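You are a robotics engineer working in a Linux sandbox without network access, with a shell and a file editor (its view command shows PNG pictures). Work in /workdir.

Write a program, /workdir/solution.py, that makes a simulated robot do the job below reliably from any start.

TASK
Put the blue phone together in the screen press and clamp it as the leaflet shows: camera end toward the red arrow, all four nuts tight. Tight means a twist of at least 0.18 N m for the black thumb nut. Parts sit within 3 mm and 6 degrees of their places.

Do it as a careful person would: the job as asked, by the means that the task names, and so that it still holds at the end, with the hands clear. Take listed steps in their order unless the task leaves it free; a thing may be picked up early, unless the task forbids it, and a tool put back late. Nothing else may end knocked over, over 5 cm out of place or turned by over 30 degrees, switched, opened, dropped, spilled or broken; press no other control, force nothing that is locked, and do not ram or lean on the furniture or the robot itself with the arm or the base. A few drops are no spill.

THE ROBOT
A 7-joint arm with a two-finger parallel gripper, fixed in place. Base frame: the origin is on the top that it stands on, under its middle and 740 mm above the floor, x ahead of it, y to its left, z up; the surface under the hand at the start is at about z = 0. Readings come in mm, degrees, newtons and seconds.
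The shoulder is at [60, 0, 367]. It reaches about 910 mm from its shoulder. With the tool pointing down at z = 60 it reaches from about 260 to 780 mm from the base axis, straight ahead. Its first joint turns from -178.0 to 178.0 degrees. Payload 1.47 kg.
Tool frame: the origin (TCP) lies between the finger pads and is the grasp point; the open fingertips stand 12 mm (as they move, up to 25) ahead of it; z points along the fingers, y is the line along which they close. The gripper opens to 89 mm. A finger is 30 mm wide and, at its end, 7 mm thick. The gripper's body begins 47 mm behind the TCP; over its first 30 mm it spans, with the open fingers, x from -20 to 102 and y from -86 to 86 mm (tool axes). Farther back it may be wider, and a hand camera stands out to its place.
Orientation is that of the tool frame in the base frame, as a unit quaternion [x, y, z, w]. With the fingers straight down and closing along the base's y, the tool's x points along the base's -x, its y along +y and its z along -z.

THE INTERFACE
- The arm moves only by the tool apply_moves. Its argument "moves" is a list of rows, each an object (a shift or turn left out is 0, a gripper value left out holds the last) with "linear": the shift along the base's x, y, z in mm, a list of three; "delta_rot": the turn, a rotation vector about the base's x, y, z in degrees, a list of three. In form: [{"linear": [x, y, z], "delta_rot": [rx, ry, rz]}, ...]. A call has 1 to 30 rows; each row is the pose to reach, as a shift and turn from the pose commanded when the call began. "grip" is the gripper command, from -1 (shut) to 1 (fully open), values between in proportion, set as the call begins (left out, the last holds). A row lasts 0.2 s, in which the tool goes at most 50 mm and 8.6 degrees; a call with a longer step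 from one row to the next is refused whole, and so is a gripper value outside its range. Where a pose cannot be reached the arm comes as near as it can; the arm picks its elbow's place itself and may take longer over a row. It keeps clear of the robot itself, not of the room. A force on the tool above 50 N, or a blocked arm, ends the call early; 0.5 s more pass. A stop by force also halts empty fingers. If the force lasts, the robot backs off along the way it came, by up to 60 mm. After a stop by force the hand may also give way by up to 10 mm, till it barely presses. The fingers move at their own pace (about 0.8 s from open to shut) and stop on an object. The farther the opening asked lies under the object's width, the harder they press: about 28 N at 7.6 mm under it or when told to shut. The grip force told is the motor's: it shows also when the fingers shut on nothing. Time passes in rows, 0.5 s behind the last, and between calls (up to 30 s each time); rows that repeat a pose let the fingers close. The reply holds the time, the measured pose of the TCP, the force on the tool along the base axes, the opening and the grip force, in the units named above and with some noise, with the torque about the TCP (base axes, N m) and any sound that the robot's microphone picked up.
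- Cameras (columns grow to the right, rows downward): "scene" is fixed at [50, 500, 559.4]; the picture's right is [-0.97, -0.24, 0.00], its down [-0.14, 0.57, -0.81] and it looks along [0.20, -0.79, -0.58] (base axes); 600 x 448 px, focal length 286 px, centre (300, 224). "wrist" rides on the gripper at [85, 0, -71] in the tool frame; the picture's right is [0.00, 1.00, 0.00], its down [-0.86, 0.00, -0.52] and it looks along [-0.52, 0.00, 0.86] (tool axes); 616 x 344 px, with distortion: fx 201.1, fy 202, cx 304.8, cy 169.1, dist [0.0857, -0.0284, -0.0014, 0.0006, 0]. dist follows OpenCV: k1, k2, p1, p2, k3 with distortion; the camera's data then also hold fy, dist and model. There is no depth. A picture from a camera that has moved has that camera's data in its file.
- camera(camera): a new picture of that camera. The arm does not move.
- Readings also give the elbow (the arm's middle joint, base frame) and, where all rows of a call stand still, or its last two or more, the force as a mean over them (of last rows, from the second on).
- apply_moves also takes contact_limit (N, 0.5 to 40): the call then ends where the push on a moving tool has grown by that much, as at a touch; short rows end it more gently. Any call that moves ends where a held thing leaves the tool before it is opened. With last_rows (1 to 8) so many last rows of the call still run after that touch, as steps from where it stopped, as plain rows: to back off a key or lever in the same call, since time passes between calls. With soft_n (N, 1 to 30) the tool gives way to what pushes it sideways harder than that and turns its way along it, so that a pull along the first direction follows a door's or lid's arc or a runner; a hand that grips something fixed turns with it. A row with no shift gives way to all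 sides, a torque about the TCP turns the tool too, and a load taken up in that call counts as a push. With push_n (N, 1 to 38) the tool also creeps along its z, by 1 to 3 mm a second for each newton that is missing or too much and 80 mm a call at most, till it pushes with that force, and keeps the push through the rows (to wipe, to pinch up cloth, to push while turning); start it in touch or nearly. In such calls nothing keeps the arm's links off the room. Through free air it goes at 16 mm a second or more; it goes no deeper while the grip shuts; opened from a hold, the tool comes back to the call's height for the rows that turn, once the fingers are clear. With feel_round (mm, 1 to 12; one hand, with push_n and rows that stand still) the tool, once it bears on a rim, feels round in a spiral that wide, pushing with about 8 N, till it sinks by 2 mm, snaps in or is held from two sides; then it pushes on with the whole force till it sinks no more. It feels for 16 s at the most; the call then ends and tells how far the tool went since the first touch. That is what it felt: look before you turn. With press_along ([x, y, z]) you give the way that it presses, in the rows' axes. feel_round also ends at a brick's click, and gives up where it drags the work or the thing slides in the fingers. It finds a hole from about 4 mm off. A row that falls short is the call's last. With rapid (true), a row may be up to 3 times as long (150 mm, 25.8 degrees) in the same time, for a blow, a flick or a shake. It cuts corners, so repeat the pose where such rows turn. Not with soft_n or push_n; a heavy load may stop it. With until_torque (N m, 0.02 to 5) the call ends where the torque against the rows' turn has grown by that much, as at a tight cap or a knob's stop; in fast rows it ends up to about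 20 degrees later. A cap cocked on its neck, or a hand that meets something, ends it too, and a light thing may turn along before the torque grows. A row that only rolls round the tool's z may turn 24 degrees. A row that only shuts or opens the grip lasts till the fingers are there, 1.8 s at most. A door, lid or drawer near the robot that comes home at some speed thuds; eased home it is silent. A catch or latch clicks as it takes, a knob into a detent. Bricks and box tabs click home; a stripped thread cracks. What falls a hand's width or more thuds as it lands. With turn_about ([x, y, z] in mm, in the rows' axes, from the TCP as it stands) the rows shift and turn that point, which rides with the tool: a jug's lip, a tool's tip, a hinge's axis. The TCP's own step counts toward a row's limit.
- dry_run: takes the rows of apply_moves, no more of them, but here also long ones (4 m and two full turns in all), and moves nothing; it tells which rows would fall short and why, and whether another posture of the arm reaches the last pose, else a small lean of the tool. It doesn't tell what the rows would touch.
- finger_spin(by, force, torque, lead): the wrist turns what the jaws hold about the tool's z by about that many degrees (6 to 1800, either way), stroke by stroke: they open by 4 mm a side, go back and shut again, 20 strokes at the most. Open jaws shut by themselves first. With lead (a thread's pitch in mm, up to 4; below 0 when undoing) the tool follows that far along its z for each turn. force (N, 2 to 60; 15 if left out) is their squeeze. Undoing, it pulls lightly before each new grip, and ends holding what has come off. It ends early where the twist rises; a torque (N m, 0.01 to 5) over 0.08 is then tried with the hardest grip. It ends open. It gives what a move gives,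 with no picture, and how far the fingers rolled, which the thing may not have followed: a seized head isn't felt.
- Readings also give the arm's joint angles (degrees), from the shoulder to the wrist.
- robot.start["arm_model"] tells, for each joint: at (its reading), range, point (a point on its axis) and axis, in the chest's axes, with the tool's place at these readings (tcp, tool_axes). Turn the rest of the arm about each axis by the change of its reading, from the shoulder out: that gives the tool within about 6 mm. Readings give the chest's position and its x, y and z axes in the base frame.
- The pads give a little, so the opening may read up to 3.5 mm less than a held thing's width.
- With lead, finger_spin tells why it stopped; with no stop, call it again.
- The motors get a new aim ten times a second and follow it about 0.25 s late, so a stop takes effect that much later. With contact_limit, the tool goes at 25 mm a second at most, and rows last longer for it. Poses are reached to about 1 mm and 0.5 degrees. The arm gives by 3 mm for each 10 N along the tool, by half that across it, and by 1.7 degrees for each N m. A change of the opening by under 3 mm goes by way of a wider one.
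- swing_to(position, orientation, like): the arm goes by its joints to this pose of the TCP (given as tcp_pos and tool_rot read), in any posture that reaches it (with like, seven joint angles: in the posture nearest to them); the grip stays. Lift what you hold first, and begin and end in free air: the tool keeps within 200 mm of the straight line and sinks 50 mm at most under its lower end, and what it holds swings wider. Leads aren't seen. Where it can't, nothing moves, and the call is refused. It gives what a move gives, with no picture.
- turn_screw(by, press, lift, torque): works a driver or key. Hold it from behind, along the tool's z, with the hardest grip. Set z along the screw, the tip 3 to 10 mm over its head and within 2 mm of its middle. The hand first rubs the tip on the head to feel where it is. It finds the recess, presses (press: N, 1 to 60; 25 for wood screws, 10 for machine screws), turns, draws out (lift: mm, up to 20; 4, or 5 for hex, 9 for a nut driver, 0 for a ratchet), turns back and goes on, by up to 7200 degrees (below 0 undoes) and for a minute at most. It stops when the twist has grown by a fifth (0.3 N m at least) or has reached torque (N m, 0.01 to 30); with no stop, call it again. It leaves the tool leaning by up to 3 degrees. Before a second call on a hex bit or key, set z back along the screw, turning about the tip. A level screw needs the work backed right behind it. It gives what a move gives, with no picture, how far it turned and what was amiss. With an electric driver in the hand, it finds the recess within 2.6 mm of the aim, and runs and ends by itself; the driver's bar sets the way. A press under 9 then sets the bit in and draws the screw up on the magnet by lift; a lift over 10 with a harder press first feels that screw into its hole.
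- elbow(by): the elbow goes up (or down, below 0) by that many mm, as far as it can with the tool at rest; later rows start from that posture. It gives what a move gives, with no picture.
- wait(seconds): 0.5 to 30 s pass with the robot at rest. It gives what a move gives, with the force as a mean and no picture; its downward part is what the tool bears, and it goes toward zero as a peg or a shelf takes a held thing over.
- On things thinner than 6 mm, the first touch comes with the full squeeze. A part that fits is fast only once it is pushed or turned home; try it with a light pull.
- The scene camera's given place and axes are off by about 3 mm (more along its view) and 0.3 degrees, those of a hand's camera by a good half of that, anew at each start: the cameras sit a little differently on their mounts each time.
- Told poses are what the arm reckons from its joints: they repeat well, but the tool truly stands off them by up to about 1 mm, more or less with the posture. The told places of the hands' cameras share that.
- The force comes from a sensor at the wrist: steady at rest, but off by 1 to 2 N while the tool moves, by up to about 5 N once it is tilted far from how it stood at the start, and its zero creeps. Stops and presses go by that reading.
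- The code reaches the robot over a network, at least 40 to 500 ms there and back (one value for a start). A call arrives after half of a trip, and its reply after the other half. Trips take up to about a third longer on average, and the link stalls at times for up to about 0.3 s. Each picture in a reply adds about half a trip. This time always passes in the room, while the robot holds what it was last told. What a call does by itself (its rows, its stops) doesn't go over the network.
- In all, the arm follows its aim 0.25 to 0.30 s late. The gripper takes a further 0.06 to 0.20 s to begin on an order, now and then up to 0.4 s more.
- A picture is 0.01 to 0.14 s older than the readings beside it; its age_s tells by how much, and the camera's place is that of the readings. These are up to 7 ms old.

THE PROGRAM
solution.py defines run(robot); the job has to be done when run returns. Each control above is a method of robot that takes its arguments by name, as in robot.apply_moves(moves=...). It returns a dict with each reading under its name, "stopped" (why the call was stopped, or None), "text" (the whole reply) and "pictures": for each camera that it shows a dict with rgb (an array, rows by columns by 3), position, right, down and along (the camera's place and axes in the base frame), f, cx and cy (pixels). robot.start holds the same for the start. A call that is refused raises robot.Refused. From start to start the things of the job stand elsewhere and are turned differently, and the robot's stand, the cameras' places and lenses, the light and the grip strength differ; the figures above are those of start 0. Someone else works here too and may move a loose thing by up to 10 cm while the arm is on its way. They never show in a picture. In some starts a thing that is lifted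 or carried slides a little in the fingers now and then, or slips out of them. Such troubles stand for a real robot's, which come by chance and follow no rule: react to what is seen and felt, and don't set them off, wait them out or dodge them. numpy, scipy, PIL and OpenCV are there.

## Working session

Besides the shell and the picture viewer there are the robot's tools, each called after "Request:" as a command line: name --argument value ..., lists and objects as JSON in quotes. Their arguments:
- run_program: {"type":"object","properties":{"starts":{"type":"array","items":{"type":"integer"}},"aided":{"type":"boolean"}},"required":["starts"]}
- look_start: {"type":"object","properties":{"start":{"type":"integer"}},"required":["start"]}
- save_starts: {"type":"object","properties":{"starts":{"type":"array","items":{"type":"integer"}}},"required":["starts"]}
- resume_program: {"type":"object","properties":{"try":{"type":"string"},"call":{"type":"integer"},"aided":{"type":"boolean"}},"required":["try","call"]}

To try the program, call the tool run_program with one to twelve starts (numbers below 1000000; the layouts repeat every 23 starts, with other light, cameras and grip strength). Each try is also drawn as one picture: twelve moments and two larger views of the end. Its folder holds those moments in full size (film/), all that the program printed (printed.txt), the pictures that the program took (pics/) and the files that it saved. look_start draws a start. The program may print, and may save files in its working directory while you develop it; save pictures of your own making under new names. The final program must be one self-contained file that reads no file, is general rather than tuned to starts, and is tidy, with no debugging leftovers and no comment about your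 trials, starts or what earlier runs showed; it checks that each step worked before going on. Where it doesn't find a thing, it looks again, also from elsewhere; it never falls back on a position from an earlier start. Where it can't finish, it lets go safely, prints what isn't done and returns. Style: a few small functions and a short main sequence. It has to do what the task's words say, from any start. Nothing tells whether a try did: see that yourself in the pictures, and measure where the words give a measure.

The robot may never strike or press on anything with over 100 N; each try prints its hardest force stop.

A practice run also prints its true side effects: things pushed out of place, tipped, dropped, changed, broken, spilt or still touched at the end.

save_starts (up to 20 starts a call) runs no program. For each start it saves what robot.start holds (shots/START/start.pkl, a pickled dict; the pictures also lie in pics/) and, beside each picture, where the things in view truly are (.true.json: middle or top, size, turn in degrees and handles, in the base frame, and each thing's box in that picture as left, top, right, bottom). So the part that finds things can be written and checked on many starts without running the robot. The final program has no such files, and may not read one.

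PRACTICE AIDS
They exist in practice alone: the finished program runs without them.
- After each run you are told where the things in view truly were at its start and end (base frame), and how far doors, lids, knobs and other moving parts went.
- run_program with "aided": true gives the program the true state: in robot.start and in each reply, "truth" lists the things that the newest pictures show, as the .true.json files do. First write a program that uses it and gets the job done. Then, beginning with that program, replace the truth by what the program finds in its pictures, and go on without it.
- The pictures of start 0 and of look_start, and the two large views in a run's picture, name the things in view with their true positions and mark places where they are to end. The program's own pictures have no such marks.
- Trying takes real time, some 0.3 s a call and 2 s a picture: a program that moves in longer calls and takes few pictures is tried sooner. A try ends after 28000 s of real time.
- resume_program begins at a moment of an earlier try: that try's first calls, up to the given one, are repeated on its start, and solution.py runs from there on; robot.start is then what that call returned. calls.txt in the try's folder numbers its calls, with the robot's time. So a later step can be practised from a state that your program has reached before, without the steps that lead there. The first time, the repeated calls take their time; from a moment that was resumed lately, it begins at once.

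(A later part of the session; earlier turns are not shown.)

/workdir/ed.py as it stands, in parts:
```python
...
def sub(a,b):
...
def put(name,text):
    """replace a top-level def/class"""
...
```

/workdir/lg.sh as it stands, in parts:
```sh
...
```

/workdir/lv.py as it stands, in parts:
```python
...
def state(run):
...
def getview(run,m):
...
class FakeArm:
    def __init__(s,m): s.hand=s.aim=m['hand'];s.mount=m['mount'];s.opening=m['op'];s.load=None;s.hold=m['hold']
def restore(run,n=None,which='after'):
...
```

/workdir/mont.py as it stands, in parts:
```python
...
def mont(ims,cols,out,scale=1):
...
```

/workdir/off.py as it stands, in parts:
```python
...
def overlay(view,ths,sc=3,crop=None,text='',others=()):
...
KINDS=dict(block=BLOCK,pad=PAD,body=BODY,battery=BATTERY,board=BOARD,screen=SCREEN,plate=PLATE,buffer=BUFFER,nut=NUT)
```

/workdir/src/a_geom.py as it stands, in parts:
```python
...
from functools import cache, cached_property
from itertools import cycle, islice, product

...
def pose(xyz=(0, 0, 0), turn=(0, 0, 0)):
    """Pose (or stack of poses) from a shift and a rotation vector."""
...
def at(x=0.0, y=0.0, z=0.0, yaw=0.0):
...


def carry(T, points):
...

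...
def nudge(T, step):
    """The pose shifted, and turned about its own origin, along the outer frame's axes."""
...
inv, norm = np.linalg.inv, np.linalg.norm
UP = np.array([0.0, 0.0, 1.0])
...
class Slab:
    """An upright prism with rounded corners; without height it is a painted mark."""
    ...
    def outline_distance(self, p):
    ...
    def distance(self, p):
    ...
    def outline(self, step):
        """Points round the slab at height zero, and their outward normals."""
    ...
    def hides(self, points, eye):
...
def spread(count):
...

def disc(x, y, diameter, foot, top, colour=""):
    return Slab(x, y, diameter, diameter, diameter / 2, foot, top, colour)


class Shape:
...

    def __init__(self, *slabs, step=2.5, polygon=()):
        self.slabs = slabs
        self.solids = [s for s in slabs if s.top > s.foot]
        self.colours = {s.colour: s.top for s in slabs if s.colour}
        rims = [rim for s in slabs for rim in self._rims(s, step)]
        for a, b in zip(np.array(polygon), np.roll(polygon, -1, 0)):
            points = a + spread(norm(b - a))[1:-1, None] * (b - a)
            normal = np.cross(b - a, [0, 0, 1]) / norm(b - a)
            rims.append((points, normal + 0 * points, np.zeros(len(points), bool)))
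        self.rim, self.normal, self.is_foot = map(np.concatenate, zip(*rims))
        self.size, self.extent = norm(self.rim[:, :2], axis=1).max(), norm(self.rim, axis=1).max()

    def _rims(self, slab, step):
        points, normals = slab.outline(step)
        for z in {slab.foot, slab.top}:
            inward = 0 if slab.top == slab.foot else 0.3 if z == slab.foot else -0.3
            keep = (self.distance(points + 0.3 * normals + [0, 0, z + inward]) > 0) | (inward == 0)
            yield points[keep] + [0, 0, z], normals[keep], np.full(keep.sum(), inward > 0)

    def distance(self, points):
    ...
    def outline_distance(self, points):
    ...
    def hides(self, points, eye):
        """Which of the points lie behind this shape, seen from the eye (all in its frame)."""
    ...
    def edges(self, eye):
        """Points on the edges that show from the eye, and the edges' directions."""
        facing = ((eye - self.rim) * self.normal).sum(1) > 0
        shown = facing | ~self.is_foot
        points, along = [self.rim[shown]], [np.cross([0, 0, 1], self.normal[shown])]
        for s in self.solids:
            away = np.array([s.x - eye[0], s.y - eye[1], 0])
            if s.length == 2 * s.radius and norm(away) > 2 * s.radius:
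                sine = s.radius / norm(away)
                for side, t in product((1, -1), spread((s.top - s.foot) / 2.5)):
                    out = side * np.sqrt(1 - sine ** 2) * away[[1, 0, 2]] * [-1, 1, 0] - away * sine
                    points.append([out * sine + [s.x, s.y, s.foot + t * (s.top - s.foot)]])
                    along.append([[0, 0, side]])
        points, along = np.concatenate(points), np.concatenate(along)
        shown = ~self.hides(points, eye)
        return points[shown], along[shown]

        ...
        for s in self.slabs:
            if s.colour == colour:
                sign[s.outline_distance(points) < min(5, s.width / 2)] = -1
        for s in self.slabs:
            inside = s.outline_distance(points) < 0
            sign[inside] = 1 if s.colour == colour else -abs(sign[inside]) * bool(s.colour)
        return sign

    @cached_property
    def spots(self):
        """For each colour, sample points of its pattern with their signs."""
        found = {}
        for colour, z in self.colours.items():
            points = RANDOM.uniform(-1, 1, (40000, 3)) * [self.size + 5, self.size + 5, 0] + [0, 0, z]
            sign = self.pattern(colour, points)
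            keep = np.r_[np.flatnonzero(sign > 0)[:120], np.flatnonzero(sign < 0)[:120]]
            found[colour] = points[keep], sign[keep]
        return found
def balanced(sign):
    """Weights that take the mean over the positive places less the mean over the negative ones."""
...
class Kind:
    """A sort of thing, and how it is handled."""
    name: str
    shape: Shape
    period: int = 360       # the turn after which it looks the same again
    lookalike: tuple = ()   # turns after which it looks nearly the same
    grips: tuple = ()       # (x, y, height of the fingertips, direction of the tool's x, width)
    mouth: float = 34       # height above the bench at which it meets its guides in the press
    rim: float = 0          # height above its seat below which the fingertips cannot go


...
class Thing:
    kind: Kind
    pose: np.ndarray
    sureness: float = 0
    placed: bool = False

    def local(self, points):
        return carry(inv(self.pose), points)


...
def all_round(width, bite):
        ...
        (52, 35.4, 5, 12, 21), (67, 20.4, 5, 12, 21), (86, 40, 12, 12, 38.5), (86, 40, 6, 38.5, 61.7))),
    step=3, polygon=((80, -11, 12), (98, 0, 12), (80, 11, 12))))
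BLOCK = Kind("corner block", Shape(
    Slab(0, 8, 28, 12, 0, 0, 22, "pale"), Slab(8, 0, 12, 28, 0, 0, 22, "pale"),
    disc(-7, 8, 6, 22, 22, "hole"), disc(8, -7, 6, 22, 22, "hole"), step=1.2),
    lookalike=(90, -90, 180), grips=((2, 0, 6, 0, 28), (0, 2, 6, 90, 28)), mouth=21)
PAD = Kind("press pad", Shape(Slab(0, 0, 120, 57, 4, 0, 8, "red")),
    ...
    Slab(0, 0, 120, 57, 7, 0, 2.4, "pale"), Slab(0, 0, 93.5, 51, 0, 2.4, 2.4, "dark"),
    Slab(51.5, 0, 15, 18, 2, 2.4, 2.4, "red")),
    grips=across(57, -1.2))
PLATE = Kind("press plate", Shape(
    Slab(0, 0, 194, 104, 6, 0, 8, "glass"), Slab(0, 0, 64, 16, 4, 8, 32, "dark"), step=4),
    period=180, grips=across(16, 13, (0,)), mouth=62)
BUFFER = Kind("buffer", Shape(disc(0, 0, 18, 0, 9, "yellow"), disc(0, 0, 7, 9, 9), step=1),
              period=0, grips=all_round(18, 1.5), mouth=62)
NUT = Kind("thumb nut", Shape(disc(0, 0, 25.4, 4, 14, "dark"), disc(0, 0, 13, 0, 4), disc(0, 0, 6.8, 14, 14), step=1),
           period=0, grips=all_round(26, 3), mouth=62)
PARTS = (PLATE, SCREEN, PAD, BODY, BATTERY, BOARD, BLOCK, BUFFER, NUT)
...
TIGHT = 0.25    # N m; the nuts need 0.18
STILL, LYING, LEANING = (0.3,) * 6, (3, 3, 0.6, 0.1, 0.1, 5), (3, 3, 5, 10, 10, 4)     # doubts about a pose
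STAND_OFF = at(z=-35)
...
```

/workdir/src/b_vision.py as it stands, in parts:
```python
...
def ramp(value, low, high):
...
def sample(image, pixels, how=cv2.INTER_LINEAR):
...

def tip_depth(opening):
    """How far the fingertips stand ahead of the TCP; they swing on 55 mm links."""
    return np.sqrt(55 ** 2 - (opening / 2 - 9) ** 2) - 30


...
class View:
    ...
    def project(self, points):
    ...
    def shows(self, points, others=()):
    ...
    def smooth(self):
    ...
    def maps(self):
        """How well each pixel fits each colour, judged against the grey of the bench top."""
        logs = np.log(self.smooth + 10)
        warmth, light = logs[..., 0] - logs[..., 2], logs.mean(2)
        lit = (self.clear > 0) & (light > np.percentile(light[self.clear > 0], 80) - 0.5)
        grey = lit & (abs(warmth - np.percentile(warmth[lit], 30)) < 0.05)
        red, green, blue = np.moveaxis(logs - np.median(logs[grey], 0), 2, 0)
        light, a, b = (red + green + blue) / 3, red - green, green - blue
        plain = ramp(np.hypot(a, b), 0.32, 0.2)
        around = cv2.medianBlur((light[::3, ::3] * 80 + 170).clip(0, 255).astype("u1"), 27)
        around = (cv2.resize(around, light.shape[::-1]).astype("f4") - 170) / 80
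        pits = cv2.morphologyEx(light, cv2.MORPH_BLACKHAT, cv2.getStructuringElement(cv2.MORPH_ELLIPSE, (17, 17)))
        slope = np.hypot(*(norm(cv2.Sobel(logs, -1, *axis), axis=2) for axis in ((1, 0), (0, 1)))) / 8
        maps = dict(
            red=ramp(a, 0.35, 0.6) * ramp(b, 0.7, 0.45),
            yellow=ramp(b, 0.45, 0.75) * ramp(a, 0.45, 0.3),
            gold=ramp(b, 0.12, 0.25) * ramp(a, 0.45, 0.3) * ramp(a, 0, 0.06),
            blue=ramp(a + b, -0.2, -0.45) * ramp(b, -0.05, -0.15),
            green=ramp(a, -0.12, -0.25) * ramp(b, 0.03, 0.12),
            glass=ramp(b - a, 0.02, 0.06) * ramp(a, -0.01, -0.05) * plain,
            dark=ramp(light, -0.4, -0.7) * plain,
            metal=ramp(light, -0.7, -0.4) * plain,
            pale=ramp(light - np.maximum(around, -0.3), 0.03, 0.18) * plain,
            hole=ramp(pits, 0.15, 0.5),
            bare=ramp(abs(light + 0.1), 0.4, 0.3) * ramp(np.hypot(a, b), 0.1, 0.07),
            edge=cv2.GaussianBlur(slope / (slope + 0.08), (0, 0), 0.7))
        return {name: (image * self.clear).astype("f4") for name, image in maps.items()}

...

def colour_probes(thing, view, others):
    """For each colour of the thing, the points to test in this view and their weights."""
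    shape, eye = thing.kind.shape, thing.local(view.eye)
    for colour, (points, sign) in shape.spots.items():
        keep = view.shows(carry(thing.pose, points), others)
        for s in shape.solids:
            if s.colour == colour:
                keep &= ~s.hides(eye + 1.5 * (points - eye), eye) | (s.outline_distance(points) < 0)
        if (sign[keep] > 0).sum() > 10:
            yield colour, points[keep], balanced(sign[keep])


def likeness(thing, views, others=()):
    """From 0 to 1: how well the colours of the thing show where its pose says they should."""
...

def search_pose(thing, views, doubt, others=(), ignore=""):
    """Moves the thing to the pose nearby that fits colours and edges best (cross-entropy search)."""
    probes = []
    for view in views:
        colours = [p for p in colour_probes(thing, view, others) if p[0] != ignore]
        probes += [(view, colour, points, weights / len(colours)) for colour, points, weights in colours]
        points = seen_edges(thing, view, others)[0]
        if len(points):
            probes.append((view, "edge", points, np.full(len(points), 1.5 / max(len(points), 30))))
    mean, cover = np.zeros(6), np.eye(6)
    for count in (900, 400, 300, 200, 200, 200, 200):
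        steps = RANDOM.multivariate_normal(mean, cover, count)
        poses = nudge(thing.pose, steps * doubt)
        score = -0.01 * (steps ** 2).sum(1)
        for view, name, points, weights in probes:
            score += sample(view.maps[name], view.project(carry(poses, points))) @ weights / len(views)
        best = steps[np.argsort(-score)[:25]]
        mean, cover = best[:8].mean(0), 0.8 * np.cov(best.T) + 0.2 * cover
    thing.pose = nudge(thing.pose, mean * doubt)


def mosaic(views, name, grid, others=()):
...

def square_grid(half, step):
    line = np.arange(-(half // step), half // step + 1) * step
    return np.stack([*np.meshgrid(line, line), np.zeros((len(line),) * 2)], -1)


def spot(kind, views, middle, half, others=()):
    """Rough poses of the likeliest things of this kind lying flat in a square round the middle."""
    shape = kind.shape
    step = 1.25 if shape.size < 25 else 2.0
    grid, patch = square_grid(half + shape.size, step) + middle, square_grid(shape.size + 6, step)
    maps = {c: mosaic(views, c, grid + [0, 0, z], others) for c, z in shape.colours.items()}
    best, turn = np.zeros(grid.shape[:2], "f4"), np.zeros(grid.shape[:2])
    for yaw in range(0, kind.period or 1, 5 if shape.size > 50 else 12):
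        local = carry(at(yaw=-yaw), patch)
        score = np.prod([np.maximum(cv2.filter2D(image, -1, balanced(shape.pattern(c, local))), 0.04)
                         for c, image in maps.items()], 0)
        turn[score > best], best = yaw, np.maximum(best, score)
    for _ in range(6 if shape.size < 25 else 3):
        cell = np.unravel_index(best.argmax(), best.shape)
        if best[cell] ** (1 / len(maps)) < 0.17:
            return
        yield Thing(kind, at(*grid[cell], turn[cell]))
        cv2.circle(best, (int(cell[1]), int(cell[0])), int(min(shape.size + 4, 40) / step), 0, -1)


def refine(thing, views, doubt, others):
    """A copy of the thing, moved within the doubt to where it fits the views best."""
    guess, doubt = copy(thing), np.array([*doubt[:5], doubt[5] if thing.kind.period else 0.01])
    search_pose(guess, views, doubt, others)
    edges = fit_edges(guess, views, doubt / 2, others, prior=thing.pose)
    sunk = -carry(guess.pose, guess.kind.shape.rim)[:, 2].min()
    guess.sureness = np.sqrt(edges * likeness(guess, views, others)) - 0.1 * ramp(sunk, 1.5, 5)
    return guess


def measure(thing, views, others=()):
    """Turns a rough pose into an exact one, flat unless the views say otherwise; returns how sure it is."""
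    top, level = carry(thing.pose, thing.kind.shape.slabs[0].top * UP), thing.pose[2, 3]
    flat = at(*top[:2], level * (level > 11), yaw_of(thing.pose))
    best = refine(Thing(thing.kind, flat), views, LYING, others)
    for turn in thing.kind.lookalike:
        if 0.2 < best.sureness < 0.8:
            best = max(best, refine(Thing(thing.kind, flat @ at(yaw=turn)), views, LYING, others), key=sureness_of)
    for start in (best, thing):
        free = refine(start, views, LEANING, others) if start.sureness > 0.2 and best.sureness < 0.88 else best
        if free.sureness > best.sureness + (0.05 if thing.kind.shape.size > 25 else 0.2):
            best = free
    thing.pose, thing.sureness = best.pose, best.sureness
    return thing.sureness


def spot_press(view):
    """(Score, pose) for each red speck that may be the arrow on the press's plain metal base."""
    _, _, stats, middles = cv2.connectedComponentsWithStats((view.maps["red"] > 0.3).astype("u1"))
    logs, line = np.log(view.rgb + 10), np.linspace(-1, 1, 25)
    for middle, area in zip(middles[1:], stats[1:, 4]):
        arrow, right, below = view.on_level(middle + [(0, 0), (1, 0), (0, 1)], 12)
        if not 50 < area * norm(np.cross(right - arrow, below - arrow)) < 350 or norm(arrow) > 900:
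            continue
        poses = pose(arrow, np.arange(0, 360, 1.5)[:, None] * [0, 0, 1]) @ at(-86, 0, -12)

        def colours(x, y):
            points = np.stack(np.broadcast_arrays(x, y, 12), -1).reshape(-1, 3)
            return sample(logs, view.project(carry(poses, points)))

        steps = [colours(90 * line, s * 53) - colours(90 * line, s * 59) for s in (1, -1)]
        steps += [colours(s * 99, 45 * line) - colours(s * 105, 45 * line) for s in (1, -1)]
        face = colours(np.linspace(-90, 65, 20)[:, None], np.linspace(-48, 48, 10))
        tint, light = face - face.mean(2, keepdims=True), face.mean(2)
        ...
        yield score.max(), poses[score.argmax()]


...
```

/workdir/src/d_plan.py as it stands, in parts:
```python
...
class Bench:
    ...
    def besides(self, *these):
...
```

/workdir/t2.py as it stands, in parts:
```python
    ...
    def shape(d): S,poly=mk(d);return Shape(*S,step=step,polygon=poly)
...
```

```bash
cd /workdir && SC=1 python3 lv.py 019_start1 268 443; ./lg.sh 019_start1 515 535 150 | head -20
```

```text
[516] mv 7 {} 1036.7 [39.6,-656.5,190.2] F [-0.3,-0.7,0.4] op 88.9 0.1 j57 -29 14 
[517] elbow 0 {'by': 200} 1037.8 [39.5,-656.5,190.3] F [-0.8,-0.6,0.3] op 88.9 0.1 j57 -21 10 
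[518] look (39.8,-721.8,279.8 y-178.8 t17.0)
[520] mv 7 {} 1043.9 [165.4,-653.7,189.2] F [-0.3,-0.2,0.3] op 88.9 0.0 j57 -27 14 
[521] look (178.0,-716.5,279.6 y-168.2 t16.2)
[523] mv 8 {} 1050.2 [327.2,-666.6,189.9] F [-0.1,-0.8,0.6] op 88.9 0.0 j57 -30 10 
[524] look (354.2,-725.6,279.7 y-153.6 t16.7)
[526] mv 10 {} 1060.6 [433.0,-665.4,183.1] F [0.6,-1.2,0.4] op 88.9 0.1 j57 -32 -20 
[527] look (481.7,-698.1,277.1 y-121.3 t12.8)
[527] < survey None
[529] mv 30 {} 1076.1 [-95.0,-212.0,119.5] F [0.2,-0.9,0.2] op 88.9 0.1 j57 42 -125 
[530] look (-46.0,-263.2,204.6 y-129.2 t20.9)
[530] < inspect [ pad(-41.1,-231.2,-0.4 y61.7 t0.0)s0.98] pad(-41.6,-231.5,-0.2 y61.7 t0.0)s0.96
[531] mv 3 {'grip': 0.55} 1080.8 [-95.0,-212.3,119.5] F [0.1,-1.0,0.4] op 68.9 0.1 j57 42 -125 
[533] mv 16 {} 1084.9 [-41.6,-229.9,72.2] F [-0.4,-0.6,0.4] op 68.9 0.1 j57 67 -43 
[534] mv 1 {'cl': 6} 1086.2 [-42.0,-229.8,57.1] F [-0.3,-0.7,0.3] op 68.9 0.1 j57 79 -52 
[535] elbow 0 {'by': 200} 1087.8 [-41.8,-229.8,57.1] F [-0.6,-0.7,0.5] op 68.9 0.0 j57 60 -40 
```

View /workdir/tmp/a.png

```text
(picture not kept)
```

```bash
cd /workdir; ./lg.sh 019_start2 219 254 200 | cut -c1-200; SC=1 python3 lv.py 019_start2 227 231 240 253
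```

```text
[219] look (297.6,-229.2,137.2 y83.3 t31.3)
[219] < close_in {hand=(382.6,-240.0,30.6 y173.4 t0.0) width=28 opening=40 direct=True cost=2.54} block(384.6,-240.2,-0.1 y83.4 t0.0)s0.88
[220] mv 12 {'cl': 4} 405.4 [382.8,-240.8,30.4] F [0.3,-0.1,0.2] op 40.5 0.0 j57 13 139 
[221] mv 3 {'grip': -0.6} 407.0 [382.6,-240.6,30.3] F [0.2,-0.2,0.3] op 27.9 24.7 j57 13 139 
[222] mv 3 {} 408.2 [382.0,-240.3,43.5] F [0.2,-0.2,0.0] op 27.9 24.9 j57 13 140 
[222] < pick None block(383.9,-240.6,13.1 y83.2 t0.1)s0.88
[224] mv 24 {} 413.6 [183.3,-455.9,74.0] F [-1.3,-0.5,0.6] op 18.4 0.1 j57 -8 29 row 23: the held thing left the tool; the commanded pose is now the measured one
[224] ! insert Setback('the corner block slipped out of the fingers')
[224] > find_fallen 
[225] mv 2 {} 414.6 [186.1,-454.4,108.7] F [0.0,-0.5,0.4] op 18.4 0.1 j57 -6 27 
[227] mv 8 {} 417.1 [172.7,-389.3,169.3] F [0.2,-0.1,0.2] op 18.4 0.1 j57 0 0 
[229] look (189.7,-453.4,259.5 y-164.0 t17.6)
[229] < find_fallen None
[231] mv 21 {} 429.2 [362.9,-77.4,115.1] F [0.3,-0.4,0.4] op 88.7 0.0 j57 42 -59 
[232] mv 3 {'cl': 6} 431.7 [363.8,-77.6,77.7] F [0.0,-1.3,2.9] op 89.1 0.7 j57 39 -59 row 3: touch
[233] mv 1 {'cl': 10} 432.9 [363.3,-77.5,92.2] F [0.3,-0.4,0.3] op 88.7 0.0 j57 40 -59 
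[233] ! inspect Setback('something is in the way of the hand')
[235] mv 10 {} 436.8 [365.2,-31.7,115.6] F [0.2,-0.3,0.4] op 88.7 0.1 j57 -42 49 
[236] mv 3 {'cl': 6} 439.4 [365.5,-32.9,65.2] F [0.4,-0.3,0.4] op 88.7 0.1 j57 -101 102 
[237] look (431.7,-54.5,152.6 y-110.0 t20.1)
[237] < inspect [ block(418.6,-61.1,-0.1 y107.5 t0.0)s0.94] block(418.7,-61.1,-0.2 y107.7 t0.0)s0.73
[238] mv 3 {'grip': -0.1} 447.8 [365.2,-32.6,65.1] F [0.2,-0.4,0.4] op 40.5 0.1 j57 -101 102 
[240] mv 26 {} 453.7 [415.9,-61.9,80.8] F [0.3,-0.1,0.2] op 40.5 0.1 j57 -1 153 
[241] mv 1 {'cl': 6} 454.9 [416.3,-61.9,65.6] F [0.2,-0.3,0.4] op 40.5 0.0 j57 -1 153 
[242] look (334.7,-86.4,137.9 y107.7 t31.0)
[242] < close_in {hand=(416.6,-61.6,30.6 y-162.4 t0.0) width=28 opening=40 direct=True cost=2.86} block(418.5,-61.0,-0.2 y107.6 t0.0)s0.86
[243] mv 12 {'cl': 4} 458.9 [415.8,-61.8,31.0] F [0.3,0.0,0.3] op 40.5 0.0 j57 0 153 
[244] mv 3 {'grip': -0.6} 460.7 [415.8,-61.8,31.1] F [0.3,-0.2,0.6] op 27.9 24.4 j57 0 153 
[245] mv 3 {} 461.9 [416.3,-61.8,44.8] F [0.5,-0.1,0.2] op 27.9 24.9 j57 0 153 
[245] < pick None block(418.9,-61.0,13.5 y107.6 t0.2)s0.86
[247] mv 23 {} 467.3 [159.7,-455.4,69.2] F [0.6,-0.2,0.1] op 27.9 24.3 j57 -14 22 
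[248] mv 1 {'cl': 6} 468.5 [162.6,-467.3,61.2] F [0.5,-0.1,0.4] op 27.9 24.5 j57 -16 24 
[249] look (161.0,-552.6,133.3 y179.9 t31.2)
[249] hold (-2.8,-0.0,31.3 y90.0 t0.0) change [-0.6 -0.2 0.1 -0. 0. 0.1]
[249] true [162.0,-464.0,41.0] 179.0 0 [30.0,52.0] mine (162.9,-463.9,29.9 y179.7 t0.1)
[249] < aim_at_seat (163.1,-467.6,43.3 y-89.9 t0.0)
[250] mv 1 {'cl': 6} 469.6 [162.8,-467.9,58.2] F [0.4,-0.3,-0.1] op 27.6 0.1 j57 -16 24 
[250] ! insert Setback('the corner block slipped out of the fingers')
[250] > find_fallen 
[251] mv 2 {} 470.7 [163.1,-468.2,85.6] F [0.5,-0.7,1.2] op 18.4 0.0 j57 -13 22 row 2: the held thing left the tool; the commanded pose is now the measured one
[253] mv 7 {} 473.0 [155.0,-401.0,168.9] F [0.1,-0.4,0.5] op 18.4 0.2 j57 -6 9 
```

View /workdir/tmp/a.png

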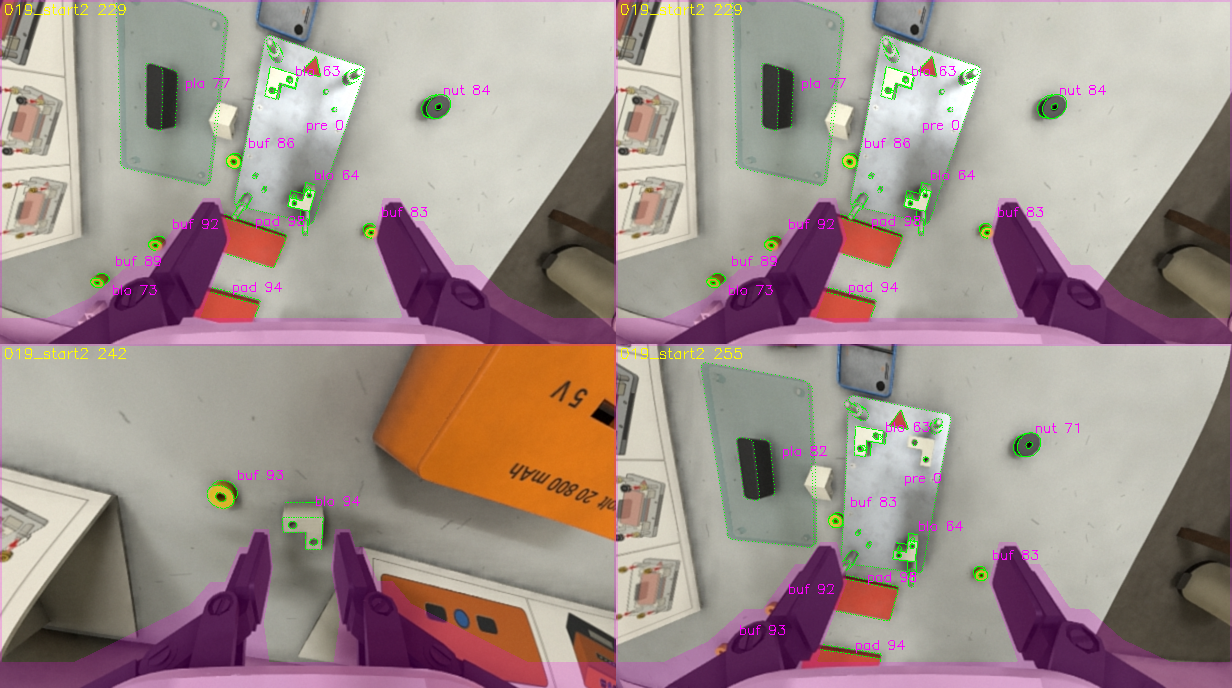

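```bash
cd /workdir && grep -l cream *.py; grep -h -B6 -A6 cream t1*.py | head -50; cat off.py | head -40; cat t6.py
```

```text
from dev import *
import time
for f in sorted(glob.glob('src/[a-y]_*.py')): exec(compile(open(f).read(),f,'exec'))
def twist(T): return between(np.eye(4),T)
_d=pickle.load(open('shots/0/start.pkl','rb'))
M0=np.eye(4);M0[:3,:3]=np.array([[0,1,0],[-.8558,0,-.5173],[-.5173,0,.8558]]).T;M0[:3,3]=[85.2,0,-70.8]
def mkview(f,op=89,corr=np.zeros(6)):
    p=loadpic(f);return View(p,camera_pose(p)@inv(M0),nudge(M0,corr),op)
def overlay(view,ths,sc=3,crop=None,text='',others=()):
    im=view.rgb[:,:,::-1].copy();im[view.clear==0]=im[view.clear==0]*.8+[50,0,50]
    im=cv2.resize(im.clip(0,255).astype('u1'),None,fx=sc,fy=sc,interpolation=cv2.INTER_CUBIC)
    for t in ths:
        for u in view.project(carry(t.pose,seen_edges(t,view,others)[0])): cv2.circle(im,tuple(int(round(x)) for x in (u+.5)*sc-.5),1 if sc>2 else 0,(0,255,0),-1)
    if crop:
        c=(view.project(carry(ths[0].pose,[0,0,5]))*sc).astype(int)
        im=cv2.getRectSubPix(im,(crop,crop),(float(c[0]),float(c[1])))
    cv2.putText(im,text,(3,14),0,.5,(0,255,255),1)
    return im
KINDS=dict(block=BLOCK,pad=PAD,body=BODY,battery=BATTERY,board=BOARD,screen=SCREEN,plate=PLATE,buffer=BUFFER,nut=NUT)
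from lv import *
# accuracy of measure vs truth: t6.py kinds runs...
from collections import defaultdict
R=defaultdict(list);rng=np.random.default_rng(1);ims=[]
kinds=sys.argv[1].split(',') if sys.argv[1]!='all' else list(KINDS)
def truth_things(m):
    out=[]
    for t in m['truth'] or []:
        k=t['name'].split()[-1]
        if k in KINDS and 'centre' in t and KINDS[k].name.split()[0] in t['name']:
            th=Thing(KINDS[k],at(*t['centre'][:2],t['foot_top_z'][0],t['yaw']));th.t=t;th.k=k;out.append(th)
    return out
if __name__=='__main__':
  for run in sys.argv[2:]:
    a,b,_=restore(run)
    for m in state(run)['views'][12:40]:
        v=getview(run,m);T=truth_things(m)
        for th in T:
            ray=v.eye-th.pose[:3,3]
            if th.k not in kinds or ray[2]/norm(ray)<.88 or share_in_picture(th,v,b.screens)<.95: continue
            g=Thing(th.kind,at(*th.pose[:2,3]+rng.normal(0,1.5,2),0,yaw_of(th.pose)+rng.normal(0,3)));t0=time.time()
            s=measure(g,[v],b.fixed+[o for o in T if o is not th])
            c=carry(g.pose,(0,0,th.t['size'][2]/2))-th.t['centre']
            R[th.k+('/' if th.t['tilt'] else '')].append([s,norm(c[:2]),c[2],abs(wrap(yaw_of(g.pose)-th.t['yaw']))*bool(th.kind.period),tilt_of(g.pose)-th.t['tilt'],time.time()-t0])
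  for k,r in R.items(): r=np.array(r);print(k,len(r),'s %.2f/%.2f'%(r[:,0].min(),np.median(r[:,0])),'med',np.median(r[:,1:],0),'max',abs(r[:,1:5]).max(0),'tilted',(abs(r[:,4])>3).sum())
```

```bash
cd /workdir && cat > e1.py <<'EOF'
from ed import *
sub('''        around = cv2.medianBlur((light[::3, ::3] * 80 + 170).clip(0, 255).astype("u1"), 27)
        around = (cv2.resize(around, light.shape[::-1]).astype("f4") - 170) / 80
''','''        pale = ramp(light - np.maximum(surround(light, 3), -0.3), 0.03, 0.18) * plain
        warmth = a + b - surround(a + b, 0.06)
''')
sub('''            pale=ramp(light - np.maximum(around, -0.3), 0.03, 0.18) * plain,
''','''            pale=pale,
            cream=np.maximum(ramp(warmth, 0.03, 0.1) * ramp(warmth, 0.45, 0.3) * ramp(light, -1, -0.7),
                             pale * ramp(self.smooth[..., 0], 240, 250)),
''')
sub('''def tip_depth(opening):''','''def surround(image, limit):
    """The median of a wide patch round each pixel, kept within the limit."""
    coarse = cv2.medianBlur((255 * ramp(image[::3, ::3], -limit, limit)).round().astype("u1"), 27)
    return (cv2.resize(coarse, image.shape[::-1]) / 127.5 - 1) * limit


def tip_depth(opening):''')
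EOF
python3 e1.py; cat > t12.py <<'EOF'
from lv import *
ims=[]
for run,n in (('019_start2',255),('019_start2',242),('017_start7',166),('019_start1',259),('017_start11',250),('017_start3',240)):
    m=min(state(run)['views'],key=lambda m:abs(m['n']-n));v=getview(run,m)
    ims+=[v.rgb[:,80:540,::-1].astype('u1')]+[cv2.cvtColor((v.maps[c][:,80:540]*255).astype('u1'),8) for c in ('cream','pale')]
ims=[cv2.resize(i,None,fx=.6,fy=.6,interpolation=3) for i in ims]
mont(ims,6,'tmp/a.png')
EOF
python3 t12.py
```

```text
(no output)
```

View /workdir/tmp/a.png

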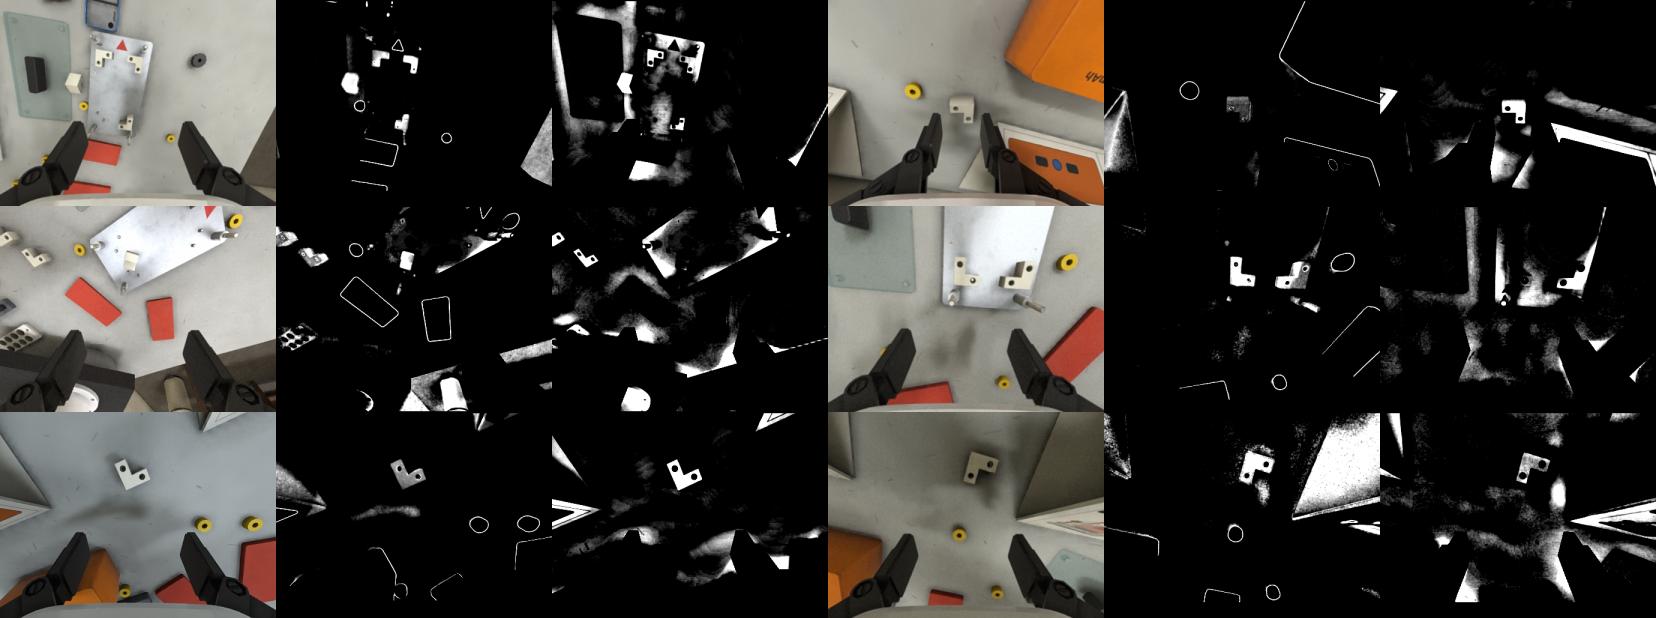

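```bash
cd /workdir && cp -r src src_v19 && cat > e1.py <<'EOF'
from ed import *
# ---- shapes
sub('''    def __init__(self, *slabs, step=2.5, polygon=()):
        self.slabs = slabs
''','''    def __init__(self, *slabs, step=2.5, lines=(), tint=""):
        self.slabs, self.tint = slabs, tint or slabs[0].colour
''')
sub('''        for a, b in zip(np.array(polygon), np.roll(polygon, -1, 0)):
            points = a + spread(norm(b - a))[1:-1, None] * (b - a)
            normal = np.cross(b - a, [0, 0, 1]) / norm(b - a)
            rims.append((points, normal + 0 * points, np.zeros(len(points), bool)))
        self.rim, self.normal, self.is_foot = map(np.concatenate, zip(*rims))
        self.size, self.extent = norm(self.rim[:, :2], axis=1).max(), norm(self.rim, axis=1).max()
''','''        for a, b in np.array(lines):
            points = np.linspace(a, b, 14)[1:-1]
            rims.append((points, (b - a) / norm(b - a) + 0 * points, np.zeros(12)))
        self.rim, self.along, self.side = map(np.concatenate, zip(*rims))
        self.size, self.extent = norm(self.rim[:, :2], axis=1).max(), norm(self.rim, axis=1).max()
        self.height, self.small = self.rim[:, 2].max(), self.size < 25
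''')
sub('''        points, normals = slab.outline(step)
        for z in {slab.foot, slab.top}:
            inward = 0 if slab.top == slab.foot else 0.3 if z == slab.foot else -0.3
            keep = (self.distance(points + 0.3 * normals + [0, 0, z + inward]) > 0) | (inward == 0)
            yield points[keep] + [0, 0, z], normals[keep], np.full(keep.sum(), inward > 0)
''','''        """Points on a slab's free edges, their directions, and 1 for its top or -1 for its foot."""
        points, normals = slab.outline(step)
        for z in {slab.foot, slab.top}:
            side = np.sign(2 * z - slab.foot - slab.top)
            keep = (self.distance(points + 0.3 * normals + (z - 0.3 * side) * UP) > 0) | (side == 0)
            yield points[keep] + z * UP, np.cross(UP, normals[keep]), np.full(keep.sum(), side)
''')
sub('''        facing = ((eye - self.rim) * self.normal).sum(1) > 0
        shown = facing | ~self.is_foot
        points, along = [self.rim[shown]], [np.cross([0, 0, 1], self.normal[shown])]
''','''        rays = eye - self.rim
        shown = (np.cross(rays, self.along)[:, 2] > 0) | (rays[:, 2] * self.side >= 0)
        points, along = [self.rim[shown]], [self.along[shown]]
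''')
sub('''    @cached_property
    def spots(self):''','''    def silhouette(self, eye):
        """Points across the line of sight, with 1 where the shape shows there and -1 beside it."""
        middle = self.height / 2 * UP
        across_sight = np.linalg.svd((eye - middle)[None])[2][1:]
        reach = np.hypot(self.size, self.height / 2) + 2
        flat = square_grid(reach, reach / 10.5).reshape(-1, 3)[:, :2]
        points = middle + flat[norm(flat, axis=1) < reach] @ across_sight
        return points, 2 * self.hides(2 * points - eye, eye) - 1

    @cached_property
    def spots(self):''')
put('square_grid','')
sub('''def disc(x, y''','''def square_grid(half, step):
    line = np.arange(-(half // step), half // step + 1) * step
    return np.stack([*np.meshgrid(line, line), np.zeros((len(line),) * 2)], -1)


def disc(x, y''')
sub("step=3, polygon=((80, -11, 12), (98, 0, 12), (80, 11, 12))))","step=3, lines=list(combinations([(80, -11, 12), (98, 0, 12), (80, 11, 12)], 2))))")
sub("from itertools import cycle,","from itertools import combinations, cycle,")
sub('''    disc(-7, 8, 6, 22, 22, "hole"), disc(8, -7, 6, 22, 22, "hole"), step=1.2),
    lookalike=(90, -90, 180), grips=((2, 0, 6, 0, 28), (0, 2, 6, 90, 28)), mouth=21)''','''    disc(-7, 8, 6, 0, 0), disc(8, -7, 6, 0, 0), disc(-7, 8, 6, 22, 22, "hole"), disc(8, -7, 6, 22, 22, "hole"),
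    lines=[((x, y, 0), (x, y, 22)) for x, y in ((14, 14), (-14, 14), (-14, 2), (2, -14), (14, -14))],
    step=1.2, tint="cream"),
    lookalike=(90, -90, 180), grips=((2, 0, 6, 0, 28), (0, 2, 6, 90, 28), (0, 0, 6, 45, 39.6)),
    tilts=(45, 90), mouth=21)''')
sub('''    Slab(51.5, 0, 15, 18, 2, 2.4, 2.4, "red")),''','''    Slab(51.5, 0, 15, 18, 2, 2.4, 2.4, "red"), tint="dark"),''')
sub('''8, 32, "dark"), step=4),''','''8, 32, "dark"), step=4, tint="dark"),''')
sub("grips=all_round(18, 1.5), mouth=62)","grips=all_round(18, 1.5), tilts=(30, 60, 90), mouth=62)")
sub("grips=all_round(26, 3), mouth=62)","grips=all_round(26, 3), tilts=(30, 60, 90, 120, 150, 180), mouth=62)")
sub('''    mouth: float = 34 ''','''    tilts: tuple = (30,)    # by how much it may lie tilted after a fall
    mouth: float = 34 ''')
sub('''    placed: bool = False
''','''    placed: bool = False
    tumbled: bool = False
''')
# ---- vision
put('colour_probes','''
def colour_probes(thing, view, others):
    """For each colour of the thing, the points to test in this view and their weights."""
    shape, eye = thing.kind.shape, thing.local(view.eye)
    as_a_whole = thing.tumbled and shape.small
    for colour, (points, sign) in ({shape.tint: shape.silhouette(eye)} if as_a_whole else shape.spots).items():
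        keep = view.shows(carry(thing.pose, points), others)
        for s in shape.solids:
            if s.colour == colour:
                keep &= ~s.hides(2 * points - eye, eye) | (s.outline_distance(points) < 0) | as_a_whole
        if (sign[keep] > 0).sum() > 10:
            yield colour, points[keep], balanced(sign[keep])
''')
sub('''def search_pose(thing, views, doubt, others=(), ignore=""):
    """Moves the thing to the pose nearby that fits colours and edges best (cross-entropy search)."""''','''def search_pose(thing, views, doubt, others=(), ignore="", counts=(900, 400, 300, 200, 200, 200, 200)):
    """Moves the thing to the pose nearby that fits colours and edges best; returns that score."""''')
sub("    for count in (900, 400, 300, 200, 200, 200, 200):","    for count in counts:")
sub('''    thing.pose = nudge(thing.pose, mean * doubt)
''','''    thing.pose = nudge(thing.pose, mean * doubt)
    return score.max()
''')
sub("step = 1.25 if shape.size < 25 else 2.0","step = 1.25 if shape.small else 2.0")
sub("range(6 if shape.size < 25 else 3)","range(6 if shape.small else 3)")
sub("(0.05 if thing.kind.shape.size > 25 else 0.2)","(0.2 if thing.kind.shape.small else 0.05)")
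sub("doubt[5] if thing.kind.period else 0.01])","doubt[5] if thing.kind.period or thing.tumbled else 0.01])")
sub('''    top, level = carry(thing.pose''','''    if thing.tumbled:
        best = refine(thing, views, TUMBLED, others)
        thing.pose, thing.sureness = best.pose, best.sureness
        return thing.sureness
    top, level = carry(thing.pose''')
sub("STILL, LYING, LEANING = (0.3,) * 6, (3, 3, 0.6, 0.1, 0.1, 5), (3, 3, 5, 10, 10, 4)     # doubts about a pose","""STILL, LYING = (0.3, 0.3, 0.3, 0.3, 0.3, 0.3), (3, 3, 0.6, 0.1, 0.1, 5)     # doubts about a pose
LEANING, TUMBLED = (3, 3, 5, 10, 10, 4), (1.5, 1.5, 1.5, 5, 5, 5)""")
sub('''def spot_press(view):''','''def spot_specks(kind, views, middle, known, others):
    """Places in space, with scores, where the views agree on a patch of the kind's tint and size."""
    grid = np.concatenate([square_grid(160, 3) + [*middle[:2], z] for z in range(2, 78, 5)])
    total, count = 0, 0
    for view in views:
        image = view.maps[kind.shape.tint].copy()
        for thing in known:
            pixels = view.project(carry(thing.pose, thing.kind.shape.rim))
            cv2.fillConvexPoly(image, cv2.convexHull(pixels.round().astype("i4")), 0)
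        shown = view.shows(grid, others)
        total, count = total + shown * np.log(sample(image, view.project(grid)) + 0.02), count + shown
    agreed = np.dstack(np.split(np.exp(total / np.maximum(count, 1)) * ramp(count, 0.5, 2), 16))
    radius = min(kind.shape.size, 35) / 3
    score = cv2.GaussianBlur(agreed, (0, 0), radius / 2.5) - cv2.GaussianBlur(agreed, (0, 0), 1.5 * radius)
    score = np.concatenate(np.moveaxis(score, 2, 0))
    while score.max() > 0.08:
        place = grid[np.unravel_index(score.argmax(), score.shape)]
        yield place, score.max()
        score[norm((grid - place)[..., :2], axis=2) < kind.shape.size + 8] = 0


def find_attitude(kind, speck, views, others):
    """The part at a speck, in whichever attitude fits the views best and rests on something."""
    shape, guesses = kind.shape, []
    doubt = np.array([2 + shape.size / 10] * 3 + [12] * 3)
    spins = range(0, kind.period or 1, 45 if shape.small else 90)
    for (tilt, spin), yaw in product([(0, 0), *product(kind.tilts, spins)], range(0, 360, 30)):
        turned = at(*speck, yaw) @ pose(turn=(tilt, 0, 0)) @ at(z=-shape.height / 2, yaw=spin)
        guesses.append(Thing(kind, turned, tumbled=True))
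        guesses[-1].sureness = search_pose(guesses[-1], views, doubt, counts=(200, 120, 100))
    for count, share in ((16, 0.7), (6, 0.4)):
        best = sorted(guesses, key=sureness_of)[-count:]
        guesses = [refine(guess, views, share * doubt, others) for guess in best]
    for guess in guesses:
        rim = carry(guess.pose, shape.rim)
        gap = min([rim[:, 2].min()] + [other.kind.shape.distance(other.local(rim)).min() for other in others])
        guess.sureness -= 0.1 * ramp(abs(gap), 1, 4) * shape.small
    return max(guesses, key=sureness_of)


def spot_press(view):''')
EOF
python3 e1.py; cat > t13.py <<'EOF'
from lv import *
run=sys.argv[1];kind=KINDS[sys.argv[2]];mid=np.array(eval(sys.argv[3]),float);lo,hi=map(int,sys.argv[4:6])
a,b,_=restore(run,lo,'after');b.things=[t for t in b.things if t.sureness>.55 and not(t.kind is kind and norm(t.pose[:2,3]-mid[:2])<20)]
ms=[m for m in state(run)['views'] if lo<=m['n']<=hi and not m['load']]
ms=sorted(ms,key=lambda m:norm((m['hand']@m['mount'])[:3,3]-mid))[:14]
vs=[v for v in (getview(run,m) for m in ms) if v.shows(mid+15*np.r_[np.eye(3)[:2],-np.eye(3)[:2]]).all()]
ims=[]
for views in (vs[0:9:3],vs[1:9:3]) if len(vs)>5 else [vs[:3]]:
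  print([v.eye-mid for v in views]);t=time.time()
  sp=list(spot_specks(kind,views,mid+40,[t for t in b.things if t.kind is kind],b.fixed));print([(p,round(s,2)) for p,s in sp[:5]],time.time()-t)
  t=time.time();g=find_attitude(kind,min((p for p,s in sp),key=lambda p:norm(p-mid)),views,b.besides());print(g.sureness,np.round(g.pose[2,:3]*100),carry(g.pose,(0,0,11)),time.time()-t)
  ims+=[overlay(v,[g],5,260) for v in views]
mont(ims,6,'tmp/a.png')
EOF
python3 t13.py 019_start2 block 274,-407,9 229 600; cp tmp/a.png tmp/b.png; python3 t13.py 017_start7 block 380,-48,26 163 260; python3 -c "
import cv2,numpy as np
a,b=cv2.imread('tmp/a.png'),cv2.imread('tmp/b.png');w=max(a.shape[1],b.shape[1]);p=lambda i:np.pad(i,((0,0),(0,w-i.shape[1]),(0,0)));cv2.imwrite('tmp/a.png',np.r_[p(a),p(b)])"
```

```text
[array([-84.34, -46.37, 250.5 ]), array([-66.08,  -2.79, 270.47]), array([ 80.86, -15.67, 270.63])]
[(array([ 275., -409.,   17.]), np.float64(0.69)), (array([ 473., -349.,   22.]), np.float64(0.52)), (array([ 473., -250.,   22.]), np.float64(0.51)), (array([ 449., -364.,   42.]), np.float64(0.4)), (array([ 449., -265.,   47.]), np.float64(0.39))] 1.3742403984069824
0.7496537991059145 [71. 70. -1.] [ 275.13 -407.49    7.31] 15.693103075027466
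[array([ 64.3 ,   7.18, 270.05]), array([-109.  ,  -58.81,  250.51]), array([ 81.28,  19.09, 270.49])]
[(array([ 275., -409.,   17.]), np.float64(0.69)), (array([ 473., -349.,   22.]), np.float64(0.52)), (array([ 473., -238.,   27.]), np.float64(0.5)), (array([ 155., -469.,   37.]), np.float64(0.43)), (array([ 455., -262.,   37.]), np.float64(0.41))] 1.3024544715881348
0.7772898376118687 [70. 71. -0.] [ 274.77 -407.57    7.9 ] 15.770344734191895
[array([ 23.22, -56.73, 129.83]), array([  -6.9 , -163.18,  126.69]), array([ 35.98,  -3.67, 227.88])]
[(array([387., -44.,  12.]), np.float64(0.39)), (array([399., -17.,   2.]), np.float64(0.18)), (array([ 438., -167.,   27.]), np.float64(0.15)), (array([ 432., -134.,   77.]), np.float64(0.12)), (array([447., 151.,  57.]), np.float64(0.1))] 0.8877682685852051
0.2975904625730964 [  5. -98.  21.] [390.46 -45.42  23.64] 15.681549549102783
```

View /workdir/tmp/a.png

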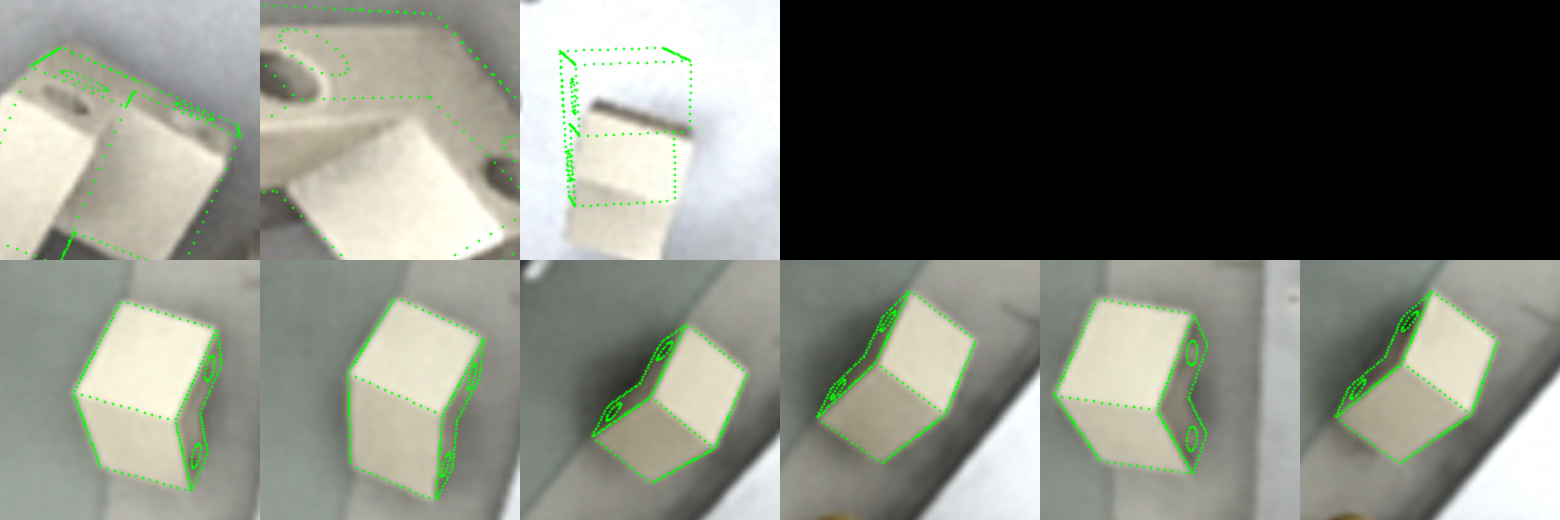

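```bash
cd /workdir && python3 - <<'EOF'
from lv import *
for m in state('017_start7')['views']:
    if 160<m['n']<262:
        print(m['n'],[(t['centre'],t['yaw'],t['tilt']) for t in m['truth'] or [] if 'block' in t['name'] and norm(np.array(t['centre'])-[380,-48,26])<40],end=';')
EOF
```

```text
170 [([380.0, -48.0, 26.0], 1.0, 90)];174 [([380.0, -48.0, 26.0], 1.0, 90)];179 [([380.0, -48.0, 26.0], 1.0, 90)];197 [([381.0, -48.0, 26.0], 1.0, 90)];203 [([381.0, -48.0, 26.0], 1.0, 90)];218 [([358.0, -58.0, 41.0], 135.0, 0), ([382.0, -49.0, 26.0], 2.0, 90)];223 [([358.0, -56.0, 38.0], 136.0, 1), ([382.0, -47.0, 26.0], 2.0, 90)];228 [([366.0, -58.0, 41.0], 134.0, 4), ([389.0, -47.0, 26.0], 9.0, 90)];241 [([389.0, -46.0, 26.0], 11.0, 90)];246 [([389.0, -46.0, 26.0], 11.0, 90)];253 [([360.0, -59.0, 36.0], 135.0, 5), ([389.0, -46.0, 26.0], 11.0, 90)];259 [([359.0, -59.0, 23.0], 134.0, 0), ([392.0, -44.0, 26.0], 11.0, 90)];
```

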